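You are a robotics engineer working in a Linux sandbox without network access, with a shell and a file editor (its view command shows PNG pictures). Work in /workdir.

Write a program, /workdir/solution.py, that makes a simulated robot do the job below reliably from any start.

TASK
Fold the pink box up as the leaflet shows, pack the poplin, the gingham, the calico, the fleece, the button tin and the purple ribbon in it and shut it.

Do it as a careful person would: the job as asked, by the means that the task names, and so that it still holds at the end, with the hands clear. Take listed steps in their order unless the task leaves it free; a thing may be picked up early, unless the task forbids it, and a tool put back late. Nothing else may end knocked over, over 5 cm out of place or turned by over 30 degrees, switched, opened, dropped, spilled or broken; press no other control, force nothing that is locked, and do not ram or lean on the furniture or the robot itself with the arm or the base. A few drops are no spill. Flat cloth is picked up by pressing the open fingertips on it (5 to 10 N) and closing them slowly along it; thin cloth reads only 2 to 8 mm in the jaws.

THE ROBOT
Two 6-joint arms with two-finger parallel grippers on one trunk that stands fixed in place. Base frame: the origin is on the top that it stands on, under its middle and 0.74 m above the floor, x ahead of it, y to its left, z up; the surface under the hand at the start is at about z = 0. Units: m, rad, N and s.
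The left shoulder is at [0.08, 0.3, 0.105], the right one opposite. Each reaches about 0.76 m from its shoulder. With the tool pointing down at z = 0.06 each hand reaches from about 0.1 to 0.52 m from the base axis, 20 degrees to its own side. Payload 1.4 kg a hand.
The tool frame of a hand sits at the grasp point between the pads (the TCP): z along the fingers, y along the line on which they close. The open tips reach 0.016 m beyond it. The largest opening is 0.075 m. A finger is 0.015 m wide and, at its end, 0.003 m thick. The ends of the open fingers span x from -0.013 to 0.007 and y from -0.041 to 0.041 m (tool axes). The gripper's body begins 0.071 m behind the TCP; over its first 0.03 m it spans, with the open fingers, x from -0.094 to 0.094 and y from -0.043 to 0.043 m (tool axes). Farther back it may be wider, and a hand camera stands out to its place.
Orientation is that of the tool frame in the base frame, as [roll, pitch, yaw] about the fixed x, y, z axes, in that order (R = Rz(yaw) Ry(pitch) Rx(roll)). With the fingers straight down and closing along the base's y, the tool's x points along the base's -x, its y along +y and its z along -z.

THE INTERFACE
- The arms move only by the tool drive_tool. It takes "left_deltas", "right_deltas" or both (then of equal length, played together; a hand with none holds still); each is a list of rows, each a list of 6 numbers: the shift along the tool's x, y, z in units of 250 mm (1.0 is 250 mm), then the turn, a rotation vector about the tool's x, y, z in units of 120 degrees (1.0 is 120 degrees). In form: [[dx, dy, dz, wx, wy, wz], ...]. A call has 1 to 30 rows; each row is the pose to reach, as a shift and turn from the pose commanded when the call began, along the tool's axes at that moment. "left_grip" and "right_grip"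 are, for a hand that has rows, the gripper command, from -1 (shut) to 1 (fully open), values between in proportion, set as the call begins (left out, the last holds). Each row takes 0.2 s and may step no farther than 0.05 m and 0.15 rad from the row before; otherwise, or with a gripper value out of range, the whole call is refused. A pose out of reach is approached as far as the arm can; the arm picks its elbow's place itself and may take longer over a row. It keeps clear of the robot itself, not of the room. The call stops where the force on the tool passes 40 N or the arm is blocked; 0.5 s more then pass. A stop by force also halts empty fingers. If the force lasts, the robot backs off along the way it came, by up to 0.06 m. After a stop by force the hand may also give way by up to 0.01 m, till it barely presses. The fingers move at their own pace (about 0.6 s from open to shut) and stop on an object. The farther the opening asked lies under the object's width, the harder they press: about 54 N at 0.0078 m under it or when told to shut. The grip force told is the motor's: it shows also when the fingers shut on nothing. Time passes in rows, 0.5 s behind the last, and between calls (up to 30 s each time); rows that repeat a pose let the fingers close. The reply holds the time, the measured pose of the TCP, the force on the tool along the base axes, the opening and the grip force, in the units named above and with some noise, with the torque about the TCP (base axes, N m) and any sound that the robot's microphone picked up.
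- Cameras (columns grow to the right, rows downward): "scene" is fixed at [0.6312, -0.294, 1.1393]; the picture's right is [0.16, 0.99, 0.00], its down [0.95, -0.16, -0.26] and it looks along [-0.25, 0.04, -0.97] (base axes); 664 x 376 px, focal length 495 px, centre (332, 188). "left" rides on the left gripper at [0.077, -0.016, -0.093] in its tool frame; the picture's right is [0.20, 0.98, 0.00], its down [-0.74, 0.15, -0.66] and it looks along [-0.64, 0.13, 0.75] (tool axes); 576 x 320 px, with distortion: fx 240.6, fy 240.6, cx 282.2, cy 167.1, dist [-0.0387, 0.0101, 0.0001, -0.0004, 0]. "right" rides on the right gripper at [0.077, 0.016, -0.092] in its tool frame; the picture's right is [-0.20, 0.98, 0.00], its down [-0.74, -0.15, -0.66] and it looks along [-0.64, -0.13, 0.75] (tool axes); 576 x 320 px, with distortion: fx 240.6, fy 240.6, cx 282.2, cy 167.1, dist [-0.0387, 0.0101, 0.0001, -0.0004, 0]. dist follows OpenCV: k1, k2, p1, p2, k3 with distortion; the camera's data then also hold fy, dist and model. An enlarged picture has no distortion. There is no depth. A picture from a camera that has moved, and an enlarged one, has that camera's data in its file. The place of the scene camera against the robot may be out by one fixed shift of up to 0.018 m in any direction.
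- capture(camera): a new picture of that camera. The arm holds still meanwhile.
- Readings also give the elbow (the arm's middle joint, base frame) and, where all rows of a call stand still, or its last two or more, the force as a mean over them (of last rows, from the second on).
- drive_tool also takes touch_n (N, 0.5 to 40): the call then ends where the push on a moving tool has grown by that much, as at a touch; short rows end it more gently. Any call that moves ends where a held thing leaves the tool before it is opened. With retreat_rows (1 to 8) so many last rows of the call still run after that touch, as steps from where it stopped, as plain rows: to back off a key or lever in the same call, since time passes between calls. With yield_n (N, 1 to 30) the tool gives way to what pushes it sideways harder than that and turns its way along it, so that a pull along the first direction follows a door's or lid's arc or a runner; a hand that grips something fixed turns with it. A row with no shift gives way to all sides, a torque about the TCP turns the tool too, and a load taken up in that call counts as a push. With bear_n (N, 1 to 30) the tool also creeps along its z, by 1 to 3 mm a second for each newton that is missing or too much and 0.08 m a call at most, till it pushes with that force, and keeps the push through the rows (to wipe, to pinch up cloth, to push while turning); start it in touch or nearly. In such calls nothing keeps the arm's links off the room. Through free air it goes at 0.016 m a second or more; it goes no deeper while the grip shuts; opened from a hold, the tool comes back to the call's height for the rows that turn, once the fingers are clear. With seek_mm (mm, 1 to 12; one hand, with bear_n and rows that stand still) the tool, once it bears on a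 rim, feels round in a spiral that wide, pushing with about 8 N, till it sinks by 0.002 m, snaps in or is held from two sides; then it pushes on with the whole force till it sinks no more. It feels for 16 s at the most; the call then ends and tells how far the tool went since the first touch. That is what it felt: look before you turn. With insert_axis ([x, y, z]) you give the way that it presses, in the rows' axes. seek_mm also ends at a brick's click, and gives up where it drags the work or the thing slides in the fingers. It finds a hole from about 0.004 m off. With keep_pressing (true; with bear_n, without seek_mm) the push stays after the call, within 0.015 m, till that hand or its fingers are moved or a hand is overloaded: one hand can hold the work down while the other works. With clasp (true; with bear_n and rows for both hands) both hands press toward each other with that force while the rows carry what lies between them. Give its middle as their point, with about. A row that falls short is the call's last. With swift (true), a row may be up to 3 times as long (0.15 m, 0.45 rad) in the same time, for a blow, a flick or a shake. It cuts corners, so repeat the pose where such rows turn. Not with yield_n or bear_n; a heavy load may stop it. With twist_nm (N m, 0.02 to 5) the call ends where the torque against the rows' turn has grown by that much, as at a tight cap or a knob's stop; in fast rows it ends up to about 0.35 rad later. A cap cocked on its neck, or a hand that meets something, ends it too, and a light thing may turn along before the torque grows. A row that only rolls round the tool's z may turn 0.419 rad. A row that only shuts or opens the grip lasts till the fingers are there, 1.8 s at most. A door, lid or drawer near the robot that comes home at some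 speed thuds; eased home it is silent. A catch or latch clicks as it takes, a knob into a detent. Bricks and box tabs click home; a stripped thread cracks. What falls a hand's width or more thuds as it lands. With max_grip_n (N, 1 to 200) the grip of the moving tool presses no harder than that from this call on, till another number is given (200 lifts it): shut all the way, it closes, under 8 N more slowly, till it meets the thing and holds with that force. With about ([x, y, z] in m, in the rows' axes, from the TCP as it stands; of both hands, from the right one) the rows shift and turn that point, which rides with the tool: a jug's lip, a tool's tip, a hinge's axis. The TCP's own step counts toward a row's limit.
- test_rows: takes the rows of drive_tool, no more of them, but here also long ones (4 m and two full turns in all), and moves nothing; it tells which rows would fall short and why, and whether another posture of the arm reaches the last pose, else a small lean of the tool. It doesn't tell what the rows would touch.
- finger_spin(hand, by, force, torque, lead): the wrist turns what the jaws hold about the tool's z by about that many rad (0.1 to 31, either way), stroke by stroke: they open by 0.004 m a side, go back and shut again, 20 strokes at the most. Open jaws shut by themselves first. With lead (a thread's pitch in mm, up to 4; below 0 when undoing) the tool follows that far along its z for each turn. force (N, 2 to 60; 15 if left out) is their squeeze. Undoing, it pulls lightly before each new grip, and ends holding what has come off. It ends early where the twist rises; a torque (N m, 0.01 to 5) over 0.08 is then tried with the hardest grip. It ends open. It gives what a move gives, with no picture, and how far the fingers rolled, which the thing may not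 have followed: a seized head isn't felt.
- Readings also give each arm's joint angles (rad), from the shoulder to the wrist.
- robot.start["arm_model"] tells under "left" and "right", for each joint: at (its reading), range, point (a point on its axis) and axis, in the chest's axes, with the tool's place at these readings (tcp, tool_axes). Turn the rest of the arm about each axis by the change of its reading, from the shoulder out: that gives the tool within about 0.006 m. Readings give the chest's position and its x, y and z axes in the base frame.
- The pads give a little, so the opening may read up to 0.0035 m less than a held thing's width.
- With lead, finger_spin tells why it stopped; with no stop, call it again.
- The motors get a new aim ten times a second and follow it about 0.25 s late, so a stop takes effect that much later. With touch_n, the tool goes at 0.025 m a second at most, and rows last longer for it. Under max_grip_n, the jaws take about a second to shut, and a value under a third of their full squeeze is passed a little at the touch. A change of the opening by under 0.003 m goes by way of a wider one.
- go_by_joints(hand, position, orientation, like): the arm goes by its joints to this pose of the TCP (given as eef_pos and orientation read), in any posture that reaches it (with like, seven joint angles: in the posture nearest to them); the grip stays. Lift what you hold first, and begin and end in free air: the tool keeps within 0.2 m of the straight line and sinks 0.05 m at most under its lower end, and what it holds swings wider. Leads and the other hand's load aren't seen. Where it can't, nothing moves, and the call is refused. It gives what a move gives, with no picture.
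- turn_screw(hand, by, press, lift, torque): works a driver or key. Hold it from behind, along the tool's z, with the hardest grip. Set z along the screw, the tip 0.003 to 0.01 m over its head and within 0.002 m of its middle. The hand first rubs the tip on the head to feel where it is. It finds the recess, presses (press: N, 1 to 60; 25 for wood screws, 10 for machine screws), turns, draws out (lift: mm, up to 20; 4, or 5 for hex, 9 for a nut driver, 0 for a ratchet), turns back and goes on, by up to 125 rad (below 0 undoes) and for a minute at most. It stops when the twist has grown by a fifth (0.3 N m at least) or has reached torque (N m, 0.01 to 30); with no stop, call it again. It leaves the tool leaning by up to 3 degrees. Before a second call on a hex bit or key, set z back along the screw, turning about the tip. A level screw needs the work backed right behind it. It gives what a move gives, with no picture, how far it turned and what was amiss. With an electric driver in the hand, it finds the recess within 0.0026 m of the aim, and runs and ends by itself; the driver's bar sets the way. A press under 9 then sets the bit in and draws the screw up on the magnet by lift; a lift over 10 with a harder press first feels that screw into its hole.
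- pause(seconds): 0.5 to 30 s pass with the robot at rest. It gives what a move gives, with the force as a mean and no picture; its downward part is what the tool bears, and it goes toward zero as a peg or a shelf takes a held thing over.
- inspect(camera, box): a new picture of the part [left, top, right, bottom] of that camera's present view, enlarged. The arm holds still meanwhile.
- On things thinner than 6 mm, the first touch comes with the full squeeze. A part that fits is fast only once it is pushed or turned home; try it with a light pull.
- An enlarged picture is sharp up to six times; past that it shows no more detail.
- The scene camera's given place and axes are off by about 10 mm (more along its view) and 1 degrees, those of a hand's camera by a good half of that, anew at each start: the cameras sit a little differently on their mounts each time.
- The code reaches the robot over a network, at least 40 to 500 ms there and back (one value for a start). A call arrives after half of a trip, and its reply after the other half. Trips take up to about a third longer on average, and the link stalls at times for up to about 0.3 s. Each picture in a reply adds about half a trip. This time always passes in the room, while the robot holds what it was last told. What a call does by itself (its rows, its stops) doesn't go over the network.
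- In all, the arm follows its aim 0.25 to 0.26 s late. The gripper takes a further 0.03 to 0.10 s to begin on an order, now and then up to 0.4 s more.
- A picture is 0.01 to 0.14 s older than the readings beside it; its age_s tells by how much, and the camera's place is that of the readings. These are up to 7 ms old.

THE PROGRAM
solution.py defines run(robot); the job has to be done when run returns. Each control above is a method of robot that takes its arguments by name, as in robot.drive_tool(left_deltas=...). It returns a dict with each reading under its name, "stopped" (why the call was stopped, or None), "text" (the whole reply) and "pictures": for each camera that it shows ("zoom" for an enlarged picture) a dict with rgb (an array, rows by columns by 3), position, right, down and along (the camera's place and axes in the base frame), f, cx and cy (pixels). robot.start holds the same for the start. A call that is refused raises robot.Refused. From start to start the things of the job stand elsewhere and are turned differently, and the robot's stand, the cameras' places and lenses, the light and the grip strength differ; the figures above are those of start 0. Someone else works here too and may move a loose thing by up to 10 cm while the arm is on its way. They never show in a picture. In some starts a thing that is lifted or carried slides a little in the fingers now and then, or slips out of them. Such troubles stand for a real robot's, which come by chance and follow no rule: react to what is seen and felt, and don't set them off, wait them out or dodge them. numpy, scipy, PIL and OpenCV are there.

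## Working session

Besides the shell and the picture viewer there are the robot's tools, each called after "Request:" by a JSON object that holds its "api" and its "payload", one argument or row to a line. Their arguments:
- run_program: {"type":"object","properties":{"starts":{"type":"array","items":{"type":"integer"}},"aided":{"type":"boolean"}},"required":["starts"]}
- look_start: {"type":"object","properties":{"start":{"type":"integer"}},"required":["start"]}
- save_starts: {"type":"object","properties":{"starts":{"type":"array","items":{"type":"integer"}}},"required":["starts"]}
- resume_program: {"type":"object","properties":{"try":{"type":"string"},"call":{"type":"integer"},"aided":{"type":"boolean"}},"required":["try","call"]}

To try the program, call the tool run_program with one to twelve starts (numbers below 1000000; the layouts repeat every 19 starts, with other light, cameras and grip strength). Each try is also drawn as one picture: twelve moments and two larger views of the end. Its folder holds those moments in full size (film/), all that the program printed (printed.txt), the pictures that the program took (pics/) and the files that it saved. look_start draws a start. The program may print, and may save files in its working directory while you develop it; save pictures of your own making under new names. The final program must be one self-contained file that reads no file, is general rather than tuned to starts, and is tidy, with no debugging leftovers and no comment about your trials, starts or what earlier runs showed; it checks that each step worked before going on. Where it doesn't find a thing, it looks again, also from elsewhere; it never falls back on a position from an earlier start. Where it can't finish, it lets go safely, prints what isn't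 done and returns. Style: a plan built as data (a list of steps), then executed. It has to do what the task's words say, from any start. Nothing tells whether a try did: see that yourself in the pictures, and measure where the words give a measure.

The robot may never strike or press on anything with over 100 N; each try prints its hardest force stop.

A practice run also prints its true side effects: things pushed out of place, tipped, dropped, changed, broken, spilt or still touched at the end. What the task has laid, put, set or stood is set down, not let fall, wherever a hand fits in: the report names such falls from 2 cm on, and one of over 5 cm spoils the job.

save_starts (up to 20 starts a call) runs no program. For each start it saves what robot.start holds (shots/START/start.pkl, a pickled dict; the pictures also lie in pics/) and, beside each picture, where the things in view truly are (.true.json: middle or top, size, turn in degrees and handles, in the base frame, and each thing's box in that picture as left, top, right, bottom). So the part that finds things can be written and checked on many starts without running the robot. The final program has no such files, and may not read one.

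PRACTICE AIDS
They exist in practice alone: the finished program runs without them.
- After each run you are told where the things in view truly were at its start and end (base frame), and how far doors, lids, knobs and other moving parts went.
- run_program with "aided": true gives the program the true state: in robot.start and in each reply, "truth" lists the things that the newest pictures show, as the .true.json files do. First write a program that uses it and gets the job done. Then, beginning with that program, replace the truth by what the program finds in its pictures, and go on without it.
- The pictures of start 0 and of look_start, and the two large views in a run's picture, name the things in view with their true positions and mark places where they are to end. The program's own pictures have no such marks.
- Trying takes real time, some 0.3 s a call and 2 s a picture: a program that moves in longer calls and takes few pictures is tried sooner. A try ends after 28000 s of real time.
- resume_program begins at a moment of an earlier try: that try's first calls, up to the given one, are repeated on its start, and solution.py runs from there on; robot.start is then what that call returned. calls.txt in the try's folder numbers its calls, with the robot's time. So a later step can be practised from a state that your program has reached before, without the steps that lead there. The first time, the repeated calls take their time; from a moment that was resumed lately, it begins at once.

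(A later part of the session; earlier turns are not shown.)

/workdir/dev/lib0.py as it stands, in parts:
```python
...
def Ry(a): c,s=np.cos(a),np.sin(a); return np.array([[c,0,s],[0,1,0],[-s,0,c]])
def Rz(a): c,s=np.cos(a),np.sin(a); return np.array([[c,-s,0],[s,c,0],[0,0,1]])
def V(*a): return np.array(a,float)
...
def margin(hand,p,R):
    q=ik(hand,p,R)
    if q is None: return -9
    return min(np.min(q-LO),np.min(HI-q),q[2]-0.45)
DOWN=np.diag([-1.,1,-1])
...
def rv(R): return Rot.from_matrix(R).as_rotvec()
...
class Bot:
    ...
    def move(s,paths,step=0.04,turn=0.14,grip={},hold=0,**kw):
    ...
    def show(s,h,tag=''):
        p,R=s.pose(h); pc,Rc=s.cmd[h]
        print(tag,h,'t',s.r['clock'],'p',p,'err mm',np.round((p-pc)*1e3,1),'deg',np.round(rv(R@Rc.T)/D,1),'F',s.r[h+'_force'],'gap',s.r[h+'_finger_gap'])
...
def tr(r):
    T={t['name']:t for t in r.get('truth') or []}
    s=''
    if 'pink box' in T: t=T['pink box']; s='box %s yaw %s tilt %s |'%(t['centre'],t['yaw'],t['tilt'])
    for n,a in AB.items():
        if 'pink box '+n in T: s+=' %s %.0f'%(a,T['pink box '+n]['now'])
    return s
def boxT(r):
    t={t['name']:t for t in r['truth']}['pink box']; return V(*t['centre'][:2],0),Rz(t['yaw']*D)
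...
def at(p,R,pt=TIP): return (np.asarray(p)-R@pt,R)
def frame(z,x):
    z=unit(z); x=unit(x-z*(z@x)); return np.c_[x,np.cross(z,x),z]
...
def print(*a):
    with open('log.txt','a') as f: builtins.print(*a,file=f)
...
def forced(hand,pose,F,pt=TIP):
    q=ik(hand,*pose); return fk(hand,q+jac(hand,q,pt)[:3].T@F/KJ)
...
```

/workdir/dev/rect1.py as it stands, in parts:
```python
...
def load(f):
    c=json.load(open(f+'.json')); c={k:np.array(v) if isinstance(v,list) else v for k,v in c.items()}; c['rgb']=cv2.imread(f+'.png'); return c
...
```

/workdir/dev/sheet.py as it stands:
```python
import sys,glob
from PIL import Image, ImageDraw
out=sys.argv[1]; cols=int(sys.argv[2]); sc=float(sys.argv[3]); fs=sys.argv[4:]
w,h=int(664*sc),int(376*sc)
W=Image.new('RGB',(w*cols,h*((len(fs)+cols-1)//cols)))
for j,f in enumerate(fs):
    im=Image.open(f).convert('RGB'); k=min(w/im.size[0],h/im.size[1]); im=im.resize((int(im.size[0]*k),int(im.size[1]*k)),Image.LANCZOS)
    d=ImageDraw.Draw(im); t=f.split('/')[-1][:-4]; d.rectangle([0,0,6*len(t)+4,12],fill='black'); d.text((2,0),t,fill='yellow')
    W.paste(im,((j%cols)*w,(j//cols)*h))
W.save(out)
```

View /workdir/pics/a.png

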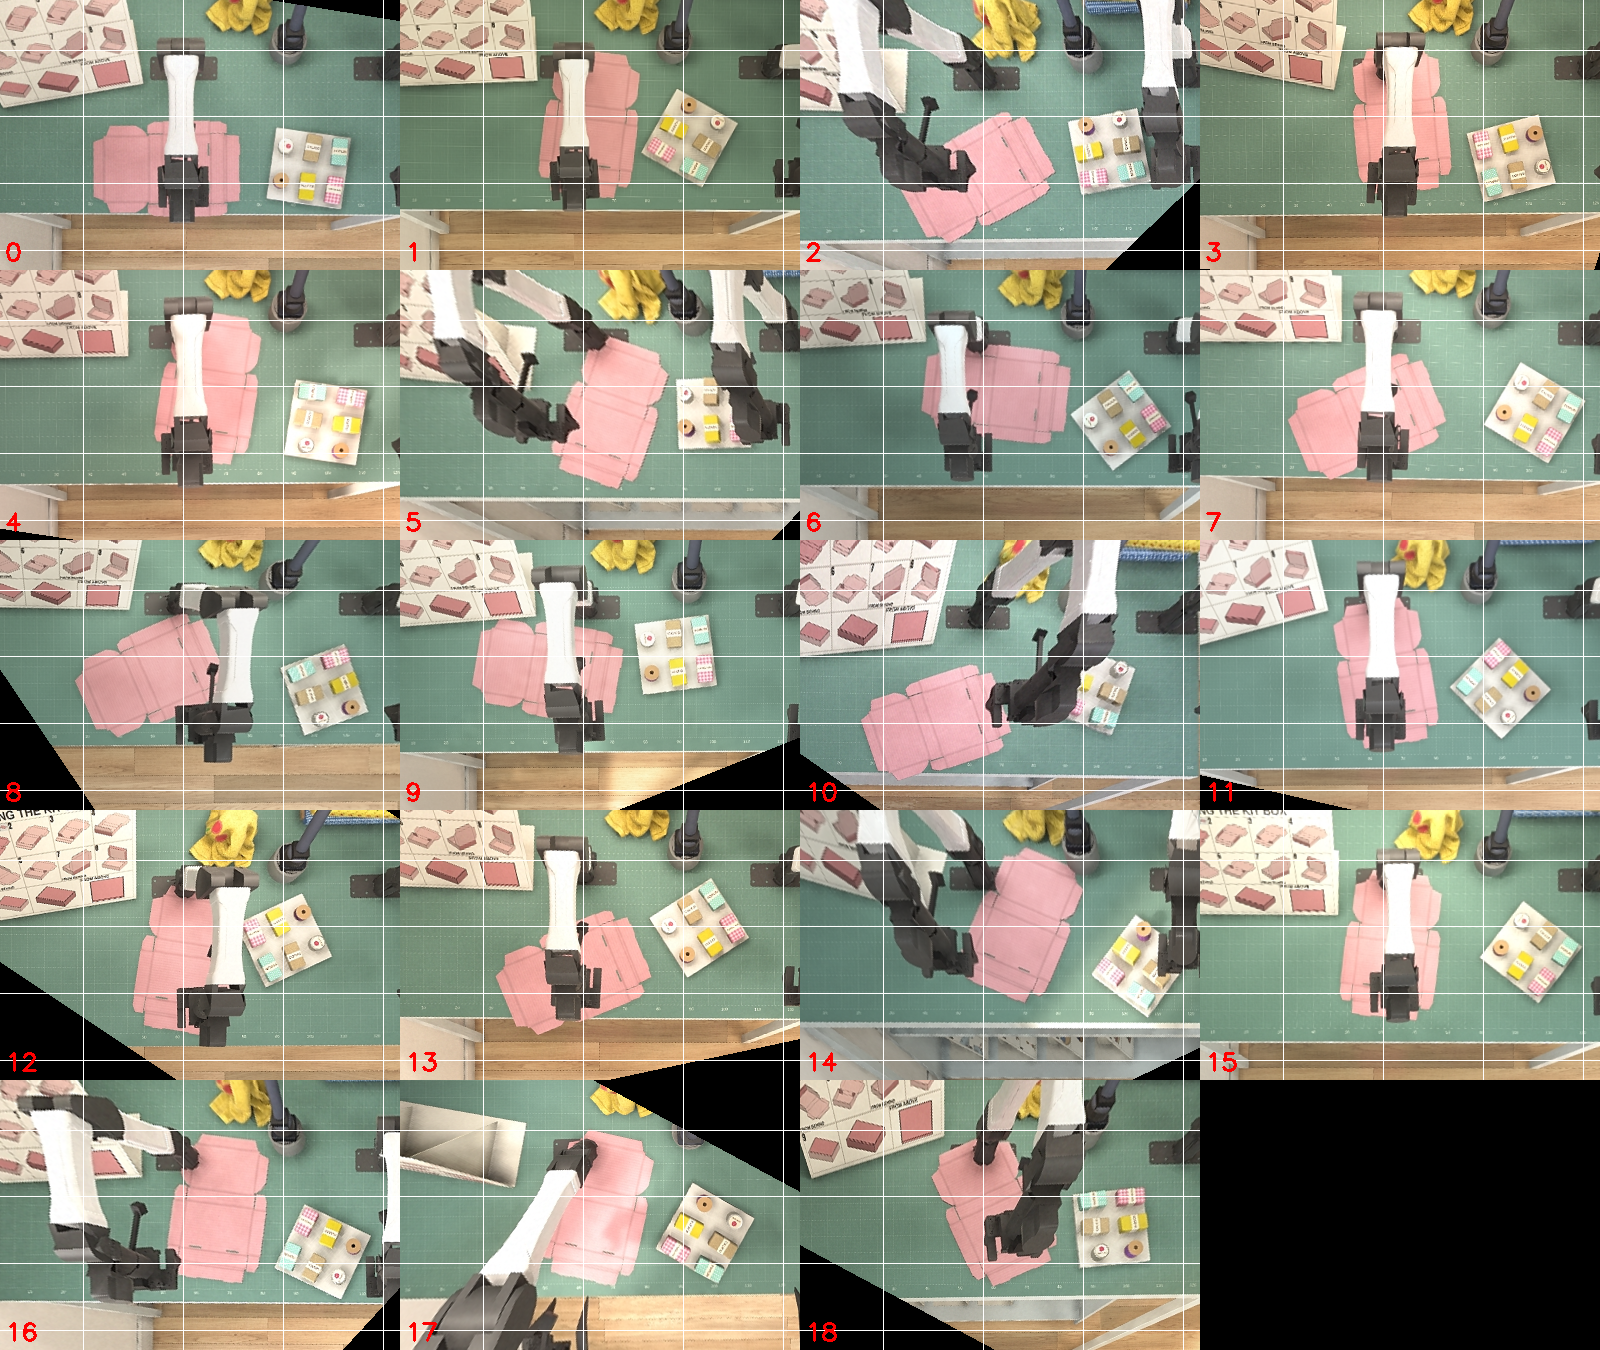

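```bash
cd /workdir; ls; ls dev runs shots | head -80; cat dev/lib0.py
```

```text
dev
pics
runs
shots
solution.py
start0
dev:
e1.py
e2.py
e3.py
e4.py
e5.py
fitk.py
last.sh
lib0.py
rect1.py
sheet.py
top.py

runs:
002_start0
003_start0
004_start15
005_start14
006_start15
007_start15
008_start15
009_start4
010_start4
011_start4
012_start0
013_start0

shots:
0
1
10
11
12
13
14
15
16
17
18
2
3
4
5
6
7
8
9
import numpy as np, json, pickle, os
from scipy.spatial.transform import Rotation as Rot
np.set_printoptions(precision=4, suppress=True, linewidth=200)
D=np.pi/180
def Rx(a): c,s=np.cos(a),np.sin(a); return np.array([[1,0,0],[0,c,-s],[0,s,c]])
def Ry(a): c,s=np.cos(a),np.sin(a); return np.array([[c,0,s],[0,1,0],[-s,0,c]])
def Rz(a): c,s=np.cos(a),np.sin(a); return np.array([[c,-s,0],[s,c,0],[0,0,1]])
def V(*a): return np.array(a,float)
def unit(v): v=np.asarray(v,float); return v/np.linalg.norm(v)
FOOT={'left':V(0.06,0.3,0.1049),'right':V(0.06,-0.3,0.1049)}
TOOL=V(0.044,0,0.1663)
LO=V(-2.583,-1.536,0.035,-1.536,-1.536,-2.059); HI=V(2.583,2.059,3.054,1.536,1.536,2.059)
def canon(hand,q):
    s=1 if hand=='right' else -1
    return V(s*q[0],q[1],q[3],q[4],s*(q[5]-np.pi/2),s*q[6])
def fk(hand,q,full=False):
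    A=Rz(q[0]); sh=FOOT[hand]+A@V(0.02,0,0)
    el=sh+A@Ry(q[1])@V(0,0,0.264)
    wr=el+A@Ry(q[1]+q[2])@V(-0.06,0,0.245)
    B=A@Ry(q[1]+q[2]+q[3]); p5=wr+B@V(0,0,0.074)
    R=B@Rx(q[4])@Rz(q[5])
    if full: return sh,el,wr,p5,p5+R@TOOL,R
    return p5+R@TOOL,R
def ik(hand,p,R):
    p5=p-R@TOOL-FOOT[hand]
    q1=np.arctan2(p5[1],p5[0]); M=Rz(-q1)@R
    a=-np.arcsin(np.clip(M[1,2],-1,1)); s=np.arctan2(M[0,2],M[2,2]); q6=np.arctan2(M[1,0],M[1,1])
    if s<-0.5: s+=2*np.pi
    r=np.hypot(p5[0],p5[1])-0.02-0.074*np.sin(s); z=p5[2]-0.074*np.cos(s)
    L1,L2=0.264,np.hypot(0.06,0.245); d=np.hypot(r,z)
    c=(d*d-L1*L1-L2*L2)/(2*L1*L2)
    if abs(c)>1: return None
    e=np.arccos(c); q2=np.arctan2(r,z)-np.arctan2(L2*np.sin(e),L1+L2*np.cos(e)); q3=e+np.arctan2(0.06,0.245)
    return V(q1,q2,q3,s-q2-q3,a,q6)
def margin(hand,p,R):
    q=ik(hand,p,R)
    if q is None: return -9
    return min(np.min(q-LO),np.min(HI-q),q[2]-0.45)
DOWN=np.diag([-1.,1,-1])
def pose_of(r,h): return V(*r[h+'_eef_pos']),Rot.from_euler('xyz',r[h+'_orientation']).as_matrix()
def rv(R): return Rot.from_matrix(R).as_rotvec()
def rm(v): return Rot.from_rotvec(v).as_matrix()
class Bot:
    def __init__(s,robot):
        s.robot=robot; s.r=robot.start
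        s.cmd={h:pose_of(s.r,h) for h in FOOT}
    def pose(s,h): return pose_of(s.r,h)
    def move(s,paths,step=0.04,turn=0.14,grip={},hold=0,**kw):
        n=max(len(v) for v in paths.values())
        cur=dict(s.cmd); rows={h:[] for h in paths}
        for i in range(n):
            k=1
            for h,v in paths.items():
                p,R=v[min(i,len(v)-1)]
                k=max(k,int(np.ceil(np.linalg.norm(p-cur[h][0])/step)),int(np.ceil(np.linalg.norm(rv(cur[h][1].T@R))/turn)))
            for h,v in paths.items():
                p,R=v[min(i,len(v)-1)]; p0,R0=cur[h]; w=rv(R0.T@R)
                rows[h]+=[(p0+(p-p0)*j/k,R0@rm(w*j/k)) for j in range(1,k+1)]
                cur[h]=(np.array(p),R)
        for h in rows: rows[h]+=[rows[h][-1]]*hold
        N=len(next(iter(rows.values())))
        for a in range(0,N,30):
            args=dict(kw)
            for h in rows:
                p0,R0=s.cmd[h]
                args[h+'_deltas']=[[float(x) for x in np.r_[R0.T@(p-p0)/0.25,rv(R0.T@R)/(120*D)]] for p,R in rows[h][a:a+30]]
                if h in grip: args[h+'_grip']=float(grip[h])
            s.r=s.robot.drive_tool(**args)
            for h in rows: s.cmd[h]=rows[h][a:a+30][-1]
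            if s.r['stopped']:
                print('STOPPED',s.r['stopped'])
                for h in rows: s.cmd[h]=s.pose(h)
                break
        return s.r
    def show(s,h,tag=''):
        p,R=s.pose(h); pc,Rc=s.cmd[h]
        print(tag,h,'t',s.r['clock'],'p',p,'err mm',np.round((p-pc)*1e3,1),'deg',np.round(rv(R@Rc.T)/D,1),'F',s.r[h+'_force'],'gap',s.r[h+'_finger_gap'])
AB={'left side':'LS','right side':'RS','back wall':'BW','front wall':'FW','left back ear':'LBE','right back ear':'RBE','left front ear':'LFE','right front ear':'RFE','wall top':'WT','inner wall':'IW','lid':'LID','left lid wing':'LW','right lid wing':'RW','lid flap':'FL'}
def tr(r):
    T={t['name']:t for t in r.get('truth') or []}
    s=''
    if 'pink box' in T: t=T['pink box']; s='box %s yaw %s tilt %s |'%(t['centre'],t['yaw'],t['tilt'])
    for n,a in AB.items():
        if 'pink box '+n in T: s+=' %s %.0f'%(a,T['pink box '+n]['now'])
    return s
def boxT(r):
    t={t['name']:t for t in r['truth']}['pink box']; return V(*t['centre'][:2],0),Rz(t['yaw']*D)
def zoom(robot,q,w=60):
    c=robot.start['pictures']['scene'] if 'scene' in robot.start['pictures'] else None
    if c is None: robot.start['pictures']['scene']=c=robot.capture(camera='scene')['pictures']['scene']
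    d=q-c['position']; u=c['cx']+c['f']*(d@c['right'])/(d@c['along']); v=c['cy']+c['f']*(d@c['down'])/(d@c['along'])
    return robot.inspect(camera='scene',box=[int(max(0,u-w)),int(max(0,v-w*.56)),int(min(663,u+w)),int(min(375,v+w*.56))])
TIP=V(0.0,0,0.016)
def at(p,R,pt=TIP): return (np.asarray(p)-R@pt,R)
def frame(z,x):
    z=unit(z); x=unit(x-z*(z@x)); return np.c_[x,np.cross(z,x),z]
def touch(b,h,d,n=4,**kw):
    p0,R=b.cmd[h]; u=unit(d)
    b.r=b.robot.drive_tool(**{h+'_deltas':[[float(x) for x in R.T@d/0.25]+[0,0,0]]},touch_n=n,**kw)
    b.cmd[h]=(p0+u*(u@(b.pose(h)[0]-p0)),R) if b.r['stopped'] else (p0+d,R)
    return b.r
import builtins
def print(*a):
    with open('log.txt','a') as f: builtins.print(*a,file=f)
def _show(s,h,tag=''):
    p,R=s.pose(h); pc,Rc=s.cmd[h]
    print(tag,h[0],'tip',np.round((p+R@TIP)*1e3,1),'err',np.round((p+R@TIP-pc-Rc@TIP)*1e3,1),'F',s.r.get(h+'_mean force',s.r[h+'_force']))
Bot.show=_show
def test(b,h,poses):
    p0,R0=b.cmd[h]
    return b.robot.test_rows(**{h+'_deltas':[[float(x) for x in np.r_[R0.T@(p-p0)/0.25,rv(R0.T@R)/(120*D)]] for p,R in poses]})
def ang(r,*ns):
    T={t['name']:t for t in r.get('truth') or []}; inv={v:'pink box '+k for k,v in AB.items()}
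    return ' '.join('%s %s'%(n,T.get(inv[n],{}).get('now')) for n in ns)
KJ=V(80,80,80,10,10,10)
def jac(hand,q,pt=TIP):
    J=np.zeros((6,6)); p,R=fk(hand,q); p=p+R@pt
    for j in range(6):
        d=q.copy(); d[j]+=1e-5; p1,R1=fk(hand,d); J[:3,j]=(p1+R1@pt-p)/1e-5; J[3:,j]=rv(R1@R.T)/1e-5
    return J
def forced(hand,pose,F,pt=TIP):
    q=ik(hand,*pose); return fk(hand,q+jac(hand,q,pt)[:3].T@F/KJ)
REC=[]
_mv=Bot.move
def _move(s,*a,**k):
    r=_mv(s,*a,**k); REC.append((dict(s.cmd),r)); pickle.dump(REC,open('rec.pkl','wb')); return r
Bot.move=_move
```

View /workdir/start0/pics/000_scene.png

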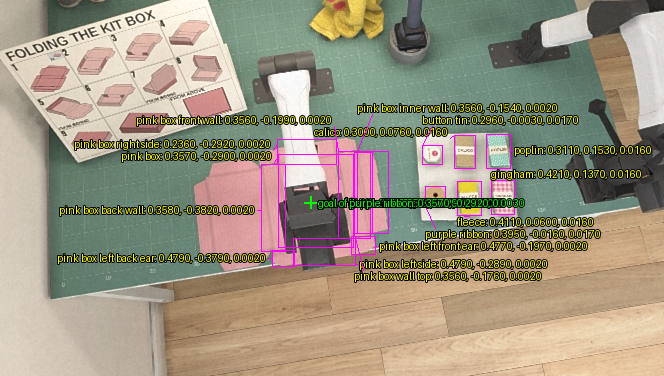

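```bash
cd /workdir; ls shots/0 shots/0/pics pics; python3 -c "
import json
for t in json.load(open('shots/0/pics/000_scene.true.json')): print(t)
" | cut -c1-600; cat dev/e5.py; cat dev/last.sh; ls runs/013_start0 runs/002_start0/pics
```

```text
pics:
a.png
b.png
leaf.png
sheet0.png
sheet12.png
sheet18.png
sheet6.png

shots/0:
pics
start.pkl

shots/0/pics:
000_left.json
000_left.png
000_left.true.json
000_right.json
000_right.png
000_right.true.json
000_scene.json
000_scene.png
000_scene.true.json
time_s
things
def run(robot):
    b=Bot(robot); h='right'; L='left'
    c,B=boxT(b.r)
    ph=c+B@V(0.03,-0.04,0); u=unit((ph-FOOT[L])*V(1,1,0))
    RL=frame(u*np.sin(42*D)-V(0,0,np.cos(42*D)),-u)
    PAD=V(0,-0.003,0.016)
    R=B@Ry(-7*D)@Rz(-90*D)@DOWN
    p=c+B@V(-0.145,0.04,0); print(margin(h,*at(p+V(0,0,0.02),R,PAD)),margin(L,*at(ph,RL)))
    PAD=V(0,-0.0375,0.016); R=B@Ry(-12*D)@Rz(-90*D)@DOWN
    b.move({h:[at(V(0.42,-0.33,0.05),B@Rz(-90*D)@DOWN),at(p+V(0,0,0.015),R,PAD)]},grip={h:1})
    b.move({L:[at(ph+V(0,0,0.07)-0.1*u,RL),at(ph+V(0,0,0.04),RL)]},grip={L:-1}); b.show(h); b.show(L)
    b.move({L:[forced(L,at(ph+V(0,0,0.018),RL),V(0,0,-f)) for f in (0,5,10,15)]},step=0.02,hold=2); b.show(L)
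    r=robot.capture(camera=h); print(tr(r))
    c,B=boxT(b.r); P=6
    e=c+B@V(-0.1415+0.007,0.04,0)
    def ps(x,z,F=V(0,0,0)): return forced(h,at(e+B@V(x,0,z),R,PAD),B@F,PAD)
    def go(*poses,step=0.03):
        b.move({h:list(poses)},step=step,hold=3); p,R1=b.pose(h); c1=V(*{t['name']:t for t in b.r['truth']}['pink box']['centre'])
        print(ang(b.r,'LS'),np.round(1e3*B.T@(p+R1@PAD-e),1),np.round(B.T@b.r[h+'_mean force'],1),np.round(1e3*B.T@(c1-c)))
        return B.T@(p+R1@PAD-e)
    go(ps(-0.01,0.015),ps(-0.01,-0.009),step=0.008)
    go(ps(0,-0.009),ps(0,-0.009,V(P,0,0)),step=0.006)
    robot.capture(camera=h)
    for a in (3,6,9,12,16,20,25,30,40,50):
        x=go(ps(0.04-0.04*np.cos(a*D),0.04*np.sin(a*D)-0.009,V(P*min(1,(60-a)/40),0,min(2,a/5))))
    robot.capture(camera=h)
    go(ps(-0.005,0.02),ps(-0.005,0.004))
    for x,z in ((0.03,0.015),(0.04,0.022),(0.05,0.022),(0.06,0.022),(0.07,0.02)):
        go(ps(x,z),step=0.01); go(ps(0,z))
    b.r=robot.pause(seconds=10); print(tr(b.r))
    robot.capture(camera=h)
#!/bin/bash
# usage: last.sh cols scale first last
cd /workdir; d=$(ls -d runs/* | tail -1); echo $d
python3 dev/sheet.py pics/a.png ${1:-2} ${2:-1} $(ls $d/pics/*.png | grep -v /000_ | sed -n ${3:-1},${4:-12}p)
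runs/002_start0/pics:
000_left.json
000_left.png
000_right.json
000_right.png
000_scene.json
000_scene.png
001_zoom.json
001_zoom.png
002_zoom.json
002_zoom.png
003_zoom.json
003_zoom.png
004_zoom.json
004_zoom.png
005_zoom.json
005_zoom.png
006_zoom.json
006_zoom.png

runs/013_start0:
calls.txt
film
film.png
log.txt
pics
printed.txt
rec.pkl
solution.py
```

```bash
cd /workdir; python3 -c "
import json
for t in json.load(open('shots/0/pics/000_scene.true.json'))['things']: print(t)
" | cut -c1-500; cat runs/013_start0/printed.txt; cat runs/013_start0/log.txt
```

```text
{'name': 'pink box', 'centre': [0.357, -0.29, 0.002], 'size': [0.203, 0.143, 0.003], 'yaw': -179.0, 'tilt': 0, 'foot_top_z': [0.0, 0.003], 'box': [278, 154, 353, 247]}
{'name': 'poplin', 'centre': [0.311, 0.153, 0.016], 'size': [0.078, 0.044, 0.016], 'yaw': -5.0, 'tilt': 0, 'foot_top_z': [0.008, 0.024], 'box': [486, 134, 510, 168]}
{'name': 'pink box inside', 'top': [0.357, -0.292, 0.003], 'size': [0.176, 0.106], 'yaw': -179.0}
{'name': 'gingham', 'centre': [0.421, 0.137, 0.016], 'size': [0.078, 0.044, 0.016], 'yaw': -10.0, 'tilt': 0, 'foot_top_z': [0.008, 0.024], 'box': [491, 180, 514, 214]}
{'name': 'calico', 'centre': [0.3, 0.076, 0.016], 'size': [0.078, 0.044, 0.016], 'yaw': -11.0, 'tilt': 0, 'foot_top_z': [0.008, 0.024], 'box': [454, 135, 475, 168]}
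{'name': 'fleece', 'centre': [0.411, 0.06, 0.016], 'size': [0.078, 0.044, 0.016], 'yaw': -6.0, 'tilt': 0, 'foot_top_z': [0.008, 0.024], 'box': [457, 181, 481, 215]}
{'name': 'button tin', 'centre': [0.296, -0.003, 0.017], 'size': [0.044, 0.044, 0.017], 'yaw': -8.0, 'tilt': 0, 'foot_top_z': [0.008, 0.025], 'box': [422, 145, 442, 164]}
{'name': 'purple ribbon', 'centre': [0.395, -0.016, 0.017], 'size': [0.044, 0.044, 0.017], 'yaw': -8.0, 'tilt': 0, 'foot_top_z': [0.008, 0.025], 'box': [425, 186, 445, 206]}
{'name': 'pink box left side', 'centre': [0.479, -0.289, 0.002], 'moves': 'turns', 'axis': [0.01, -1.0, 0.0], 'pivot': [0.459, -0.289, 0.002], 'now': 0.0, 'shut_open': [90.0, 0.0], 'box': [293, 238, 355, 265]}
{'name': 'pink box back wall', 'centre': [0.358, -0.382, 0.002], 'moves': 'turns', 'axis': [-1.0, -0.01, 0.0], 'pivot': [0.358, -0.362, 0.002], 'now': -0.0, 'shut_open': [90.0, 0.0], 'box': [261, 164, 285, 251]}
{'name': 'pink box front wall', 'centre': [0.356, -0.199, 0.002], 'moves': 'turns', 'axis': [1.0, 0.01, 0.0], 'pivot': [0.357, -0.219, 0.002], 'now': -0.0, 'shut_open': [90.0, 0.0], 'box': [338, 151, 370, 238]}
{'name': 'pink box left back ear', 'centre': [0.479, -0.379, 0.002], 'handles': [[0.471, -0.396, 0.002]], 'moves': 'turns', 'axis': [-1.0, -0.01, 0.0], 'pivot': [0.48, -0.357, 0.002], 'now': 0.0, 'shut_open': [90.0, 0.0], 'box': [272, 250, 294, 266]}
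{'name': 'pink box left front ear', 'centre': [0.477, -0.197, 0.002], 'handles': [[0.469, -0.178, 0.002]], 'moves': 'turns', 'axis': [1.0, 0.01, 0.0], 'pivot': [0.478, -0.221, 0.002], 'now': 0.0, 'shut_open': [90.0, 0.0], 'box': [351, 236, 375, 254]}
{'name': 'pink box wall top', 'centre': [0.356, -0.176, 0.002], 'moves': 'turns', 'axis': [1.0, 0.01, 0.0], 'pivot': [0.356, -0.18, 0.002], 'now': -0.0, 'shut_open': [90.0, 0.0], 'box': [354, 152, 372, 233]}
{'name': 'pink box inner wall', 'centre': [0.356, -0.154, 0.002], 'handles': [[0.356, -0.143, 0.002]], 'moves': 'turns', 'axis': [1.0, 0.01, 0.0], 'pivot': [0.356, -0.173, 0.002], 'now': 0.0, 'shut_open': [90.0, 0.0], 'box': [357, 151, 388, 233]}
{'name': 'pink box right side', 'centre': [0.236, -0.292, 0.002], 'moves': 'turns', 'axis': [-0.01, 1.0, 0.0], 'pivot': [0.256, -0.291, 0.002], 'now': 0.0, 'shut_open': [90.0, 0.0], 'box': [277, 139, 336, 164]}
0.10090200099601976 0.6698019433009323
 r tip [ 465.9 -328.3   23.2] err [-0.1 -0.2  0.4] F [-1.0, -0.2, -0.3]
 l tip [ 324.7 -248.6   41.4] err [-1.6  2.   1.4] F [2.6, -2.7, -0.3]
 l tip [ 320.1 -243.3   10. ] err [ 32.  -71.8  96.9] F [-0.34, 0.11, 15.48]
box [0.357, -0.29, 0.002] yaw -179.0 tilt 0 | LS 0 RS 0 BW 0 FW 0 LBE 0 RFE 0 WT -0 IW -0
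LS 0.0 [-10.2  -0.6  -6.2] [-0.5 -0.2  0.2] [0. 0. 2.]
LS 2.4 [  2.3   2.5 -10.9] [-6.3  0.6 -0.8] [1. 1. 2.]
LS 2.7 [  2.8   2.9 -10.5] [-5.8  1.  -1.4] [2. 1. 2.]
LS 7.0 [ 5.   4.8 -7.4] [-5.2  0.6 -2.8] [3. 2. 2.]
LS 7.1 [ 5.   4.6 -7.2] [-4.7  0.9 -4.2] [3. 2. 2.]
LS 7.8 [ 5.2  4.4 -6.6] [-4.2  0.6 -4.3] [3. 2. 2.]
LS 7.8 [ 5.   4.7 -6.3] [-6.   0.6 -5.2] [3. 2. 2.]
LS 7.8 [ 5.   4.4 -6.2] [-8.4  0.9 -5.1] [3. 2. 2.]
LS 11.1 [ 4.9  4.5 -2.5] [-4.4  1.  -5.5] [3. 2. 2.]
LS 12.7 [4.8 5.  1.5] [-3.3  0.8 -5. ] [4. 3. 2.]
LS 13.6 [ 4.1  4.9 10.4] [-4.9  1.  -3.9] [4. 3. 2.]
LS 0.0 [22.8  2.7 25.6] [-0.8  0.3 -0.3] [5. 3. 2.]
LS 0.0 [-5.3  0.8  4.8] [-0.3 -0.1 -0.1] [5. 3. 2.]
LS 0.0 [30.1  0.7 12.9] [-2.2  0.1  0. ] [5. 3. 2.]
LS 0.0 [-1.2  0.3 16.2] [ 2.6  0.  -0.5] [5. 3. 2.]
LS 0.0 [40.6  0.5 19.2] [-2.2 -0.4  0.1] [5. 3. 2.]
LS 0.0 [ 0.5  0.1 23.6] [ 2.1 -0.1 -0.3] [5. 4. 2.]
LS 0.0 [50.8  0.8 20.4] [-1.6 -0.1  0.2] [5. 4. 2.]
LS 0.0 [-0.6 -0.1 23.9] [ 1.9  0.3 -0.5] [5. 4. 2.]
LS 0.0 [49.1 -0.  21.6] [-4.7 -0.   0.4] [5. 4. 2.]
LS 0.0 [ 0.4 -0.9 23.5] [ 2.1  0.3 -0.5] [5. 4. 2.]
LS 0.0 [56.7  1.6 18.2] [-4.1  0.3 -0.2] [5. 4. 2.]
LS 0.0 [-0.   0.4 22.2] [ 1.7  0.4 -0.4] [5. 4. 2.]
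box [0.352, -0.294, 0.002] yaw 178.0 tilt 0 | LS 0 RS 0 FW 1 LBE 0 LFE 0 RFE 1 WT -0 IW -0
```

View /workdir/pics/leaf.png

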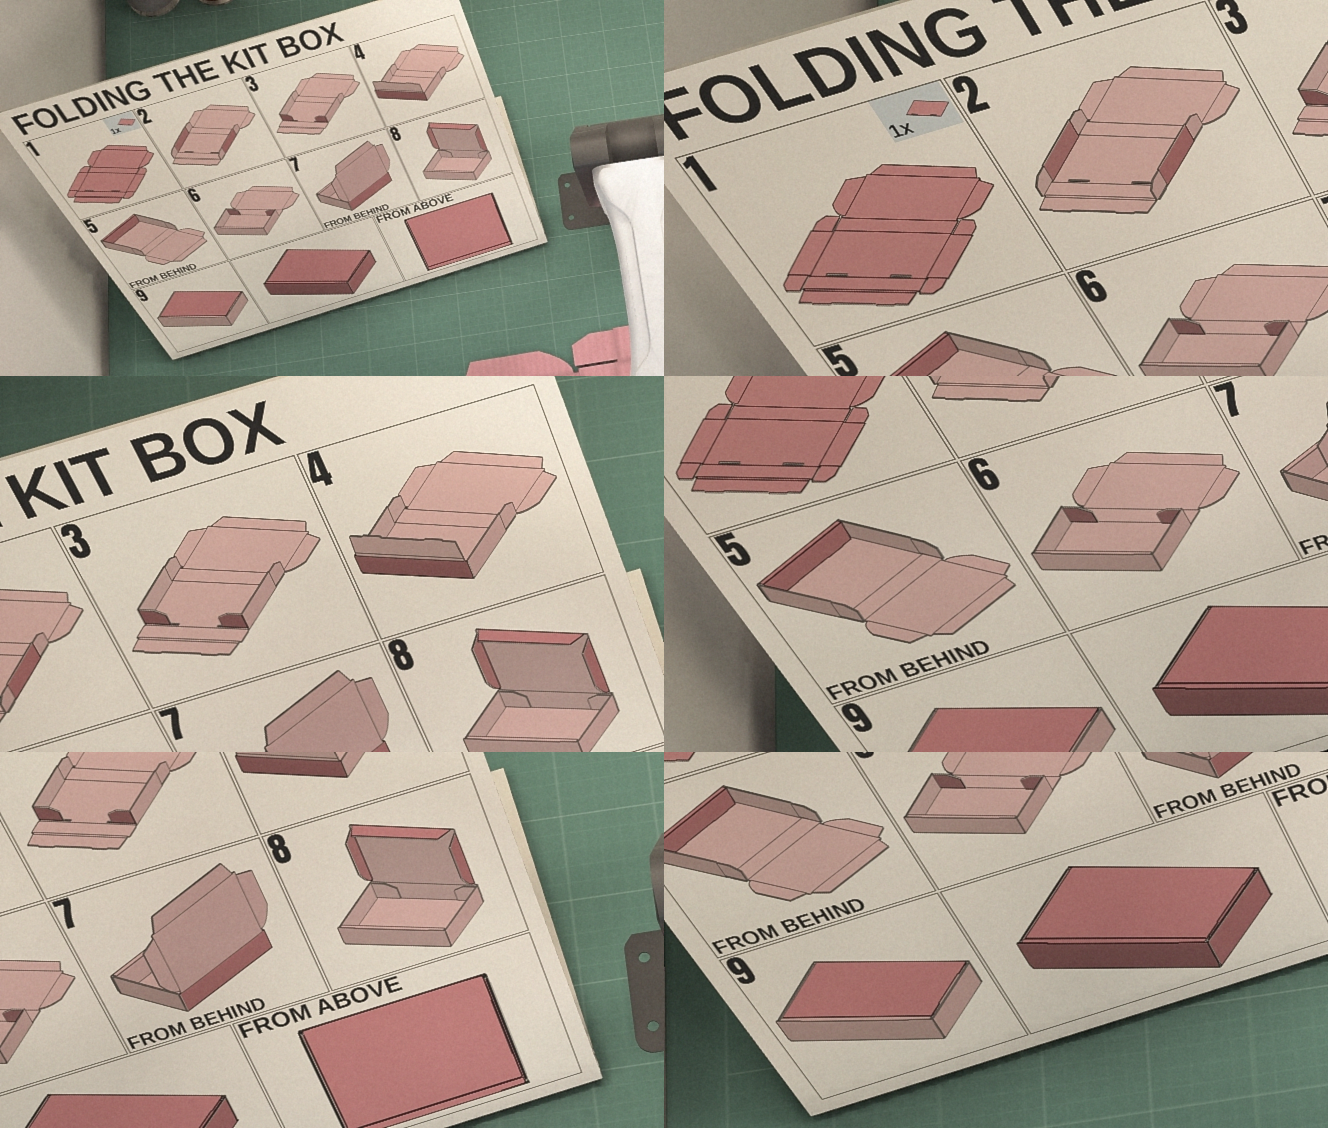

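View /workdir/pics/b.png

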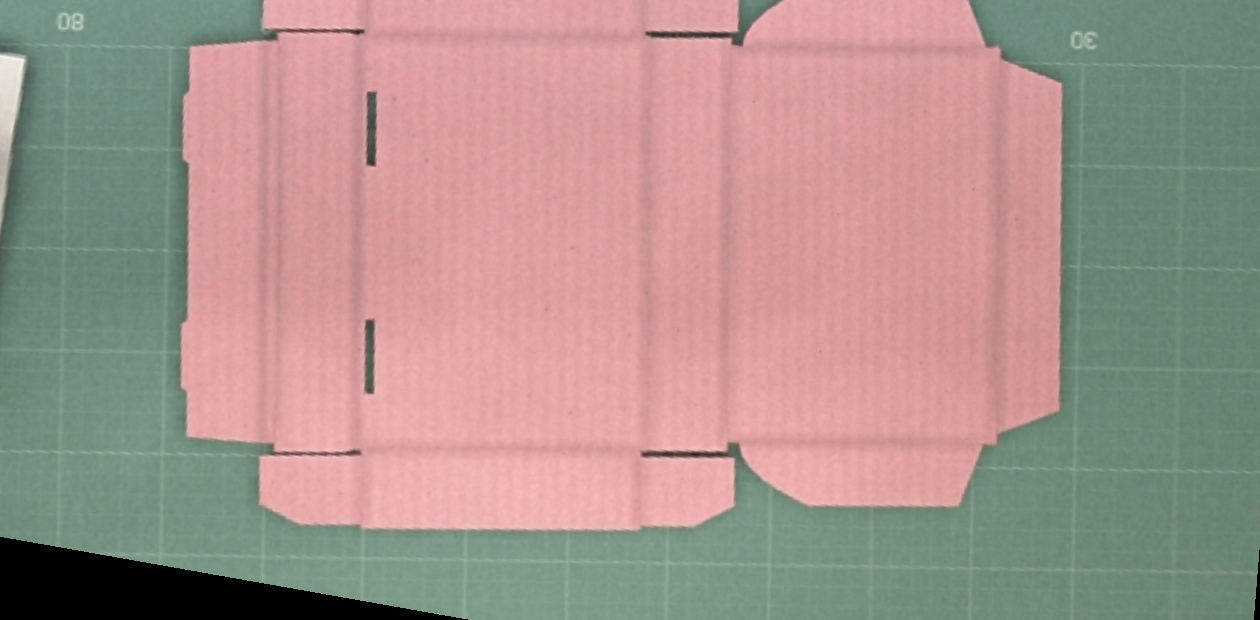

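```bash
cd /workdir; python3 -c "
import json
for s in range(19):
    T={t['name']:t for t in json.load(open(f'shots/{s}/pics/000_scene.true.json'))['things']}
    print(s,T['pink box']['centre'][:2],T['pink box']['yaw'],[n for n in T if not n.startswith('pink')and n not in ('poplin','gingham','calico','fleece','button tin','purple ribbon')])
"
cat > dev/e6.py <<'EOF'
def drag(b,h,c1,yaw1,pt=V(0,0.0,0),F=8):
    c,B=boxT(b.r); B1=Rz(yaw1); d=rv(B1@B.T)[2]
    def ps(t,z,f):
        Bt=Rz(d*t)@B; p=(c+B@pt)*(1-t)+(c1+B1@pt)*t
        return forced(h,at(p+V(0,0,z),Rz(d*(t-.5))@DOWN),V(0,0,-f))
    b.move({h:[ps(0,0.03,0)]},grip={h:1})
    b.move({h:[ps(0,0.004,0),ps(0,0.003,F/2),ps(0,0.003,F)]+[ps(t,0.003,F) for t in np.linspace(0,1,8)]+[ps(1,0.003,0),ps(1,0.05,0)]},step=0.02)
    print(tr(b.r))
def run(robot):
    b=Bot(robot); h='right'; xe=0.486
    for i in range(2): drag(b,h,V(xe-0.015,-0.32,0),90*D,V(0,0.05,0))
    robot.capture(camera='scene')
    c,B=boxT(b.r); s=-1
    def ps(phi,d,y=-0.048,dz=0,pitch=12*D):
        u=V(s*np.cos(phi*D),0,np.sin(phi*D)); R=frame(-u,V(0,1,0))@Ry(-pitch)
        return at(c+B@(V(s*0.1015,y,0.0015+dz)+d*u),B@R)
    print([round(margin(h,*ps(a,0.01)),2) for a in (40,60,90,120,140)])
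    b.move({h:[ps(90,0.06,dz=0.02),ps(40,0.06,dz=0.03),ps(40,0.06),ps(40,0.006)]},grip={h:1},hold=1); b.show(h); print(tr(b.r))
    robot.capture(camera=h)
    b.move({h:[ps(40,0.012)]},grip={h:-1},hold=4); b.show(h); print(tr(b.r),b.r[h+'_finger_gap'])
    robot.capture(camera=h)
    a0=40
    for a in (40,60,90,110,130,145):
        b.move({h:[ps(x,0.012) for x in np.linspace(a0,a,8)]},hold=2); b.show(h); print(a,tr(b.r),b.r[h+'_finger_gap'],b.r[h+'_torque'])
        b.move({h:[ps(a,0.012)]},grip={h:1},hold=4); print('  open',tr(b.r))
        robot.capture(camera=h)
        b.r=robot.pause(seconds=5); print('  5s',tr(b.r))
        if a<145: b.move({h:[ps(a,0.012)]},grip={h:-1},hold=4)
        a0=a
    b.move({h:[ps(120,0.02),ps(100,0.07)]}); print(tr(b.r))
    b.r=robot.pause(seconds=30); print('  30s',tr(b.r))
    robot.capture(camera='scene')
EOF
cat dev/lib0.py dev/e6.py > solution.py
```

```text
0 [0.357, -0.29] -179.0 []
1 [0.29, -0.253] 83.0 []
2 [0.333, -0.275] -151.0 []
3 [0.267, -0.255] 95.0 []
4 [0.268, -0.232] 81.0 ['goods board']
5 [0.337, -0.27] 71.0 []
6 [0.216, -0.185] 174.0 ['goods board']
7 [0.293, -0.303] -157.0 ['goods board']
8 [0.258, -0.328] -157.0 ['goods board']
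9 [0.255, -0.36] 170.0 []
10 [0.371, -0.375] -161.0 []
11 [0.315, -0.271] 99.0 []
12 [0.339, -0.307] 81.0 []
13 [0.338, -0.276] -158.0 []
14 [0.253, -0.203] 67.0 ['goods board']
15 [0.313, -0.298] 84.0 []
16 [0.267, -0.214] 83.0 ['goods board']
17 [0.283, -0.278] 77.0 []
18 [0.28, -0.251] 114.0 ['goods board']
```

Request:
{"api": "run_program", "payload": {
  "starts": [4],
  "aided": true
}}

```text
start 4: the program ran to its end; ended at 124 s after 41 calls; force stops 0; side effects: none; picture: runs/014_start4/film.png
truly, at the start (base frame, m): pink box middle [0.268, -0.232, 0.002], turned 81.0 degrees; poplin middle [0.231, 0.073, 0.016], turned 84.0 degrees; pink box inside top [0.267, -0.232, 0.003], turned 81.0 degrees; gingham middle [0.249, 0.183, 0.016], turned 79.0 degrees; calico middle [0.308, 0.061, 0.016], turned 78.0 degrees; fleece middle [0.326, 0.171, 0.016], turned 83.0 degrees; button tin middle [0.386, 0.054, 0.017], turned 81.0 degrees; purple ribbon middle [0.401, 0.153, 0.017], turned 81.0 degrees; pink box inner wall middle [0.403, -0.254, 0.002], turned to 0.0 degrees (shut 90.0, open 0.0); pink box wall top middle [0.381, -0.25, 0.002], turned to -0.0 degrees (shut 90.0, open 0.0); pink box front wall middle [0.358, -0.247, 0.002], turned to -0.0 degrees (shut 90.0, open 0.0); pink box left front ear middle [0.341, -0.366, 0.002], turned to 0.0 degrees (shut 90.0, open 0.0); pink box left side middle [0.249, -0.352, 0.002], turned to 0.0 degrees (shut 90.0, open 0.0); pink box right front ear middle [0.378, -0.127, 0.002], turned to 0.0 degrees (shut 90.0, open 0.0); goods board middle [0.317, 0.116, 0.004], turned 81.0 degrees; pink box right side middle [0.287, -0.113, 0.002], turned to 0.0 degrees (shut 90.0, open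 0.0)
truly, at the end (base frame, m): pink box middle [0.424, -0.31, 0.002], turned 81.0 degrees; poplin middle [0.231, 0.073, 0.016], turned 84.0 degrees; pink box inside top [0.423, -0.31, 0.003], turned 81.0 degrees; gingham middle [0.249, 0.183, 0.016], turned 79.0 degrees; calico middle [0.308, 0.061, 0.016], turned 78.0 degrees; fleece middle [0.326, 0.171, 0.016], turned 83.0 degrees; button tin middle [0.386, 0.054, 0.017], turned 81.0 degrees; purple ribbon middle [0.401, 0.153, 0.017], turned 81.0 degrees; pink box left side middle [0.405, -0.43, 0.002], turned to 0.3 degrees (shut 90.0, open 0.0); pink box left front ear middle [0.496, -0.445, 0.002], turned to 0.0 degrees (shut 90.0, open 0.0); pink box front wall middle [0.514, -0.325, 0.002], turned to -0.0 degrees (shut 90.0, open 0.0); pink box wall top middle [0.537, -0.329, 0.002], turned to -0.0 degrees (shut 90.0, open 0.0); pink box inner wall middle [0.559, -0.332, 0.002], turned to -0.0 degrees (shut 90.0, open 0.0); goods board middle [0.317, 0.116, 0.004], turned 81.0 degrees; pink box back wall middle [0.334, -0.295, 0.002], turned to 0.0 degrees (shut 90.0, open 0.0); pink box right side middle [0.444, -0.191, 0.002], turned to 0.2 degrees (shut 90.0, open 0.0)
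truly, parts that move: pink box inner wall turns from 90 (shut) to 0 (open) degrees: 0 at the start, 0 to 0 on the way, -0 at the end; pink box wall top turns from 90 (shut) to 0 (open) degrees: -0 at the start, -0 to -0 on the way, -0 at the end; pink box front wall turns from 90 (shut) to 0 (open) degrees: -0 at the start, -0 to 0.1 on the way, -0 at the end; pink box left front ear turns from 90 (shut) to 0 (open) degrees: 0 at the start, 0 to 0 on the way, 0 at the end; pink box left side turns from 90 (shut) to 0 (open) degrees: 0 at the start, 0 to 0.3 on the way, 0.3 at the end; pink box right front ear turns from 90 (shut) to 0 (open) degrees: 0 at the start, 0 to 0 on the way, 0 at the end; pink box right side turns from 90 (shut) to 0 (open) degrees: 0 at the start, 0 to 0.2 on the way, 0.2 at the end; pink box back wall turns from 90 (shut) to 0 (open) degrees: -0 at the start, -0 to 0.1 on the way, 0 at the end
```

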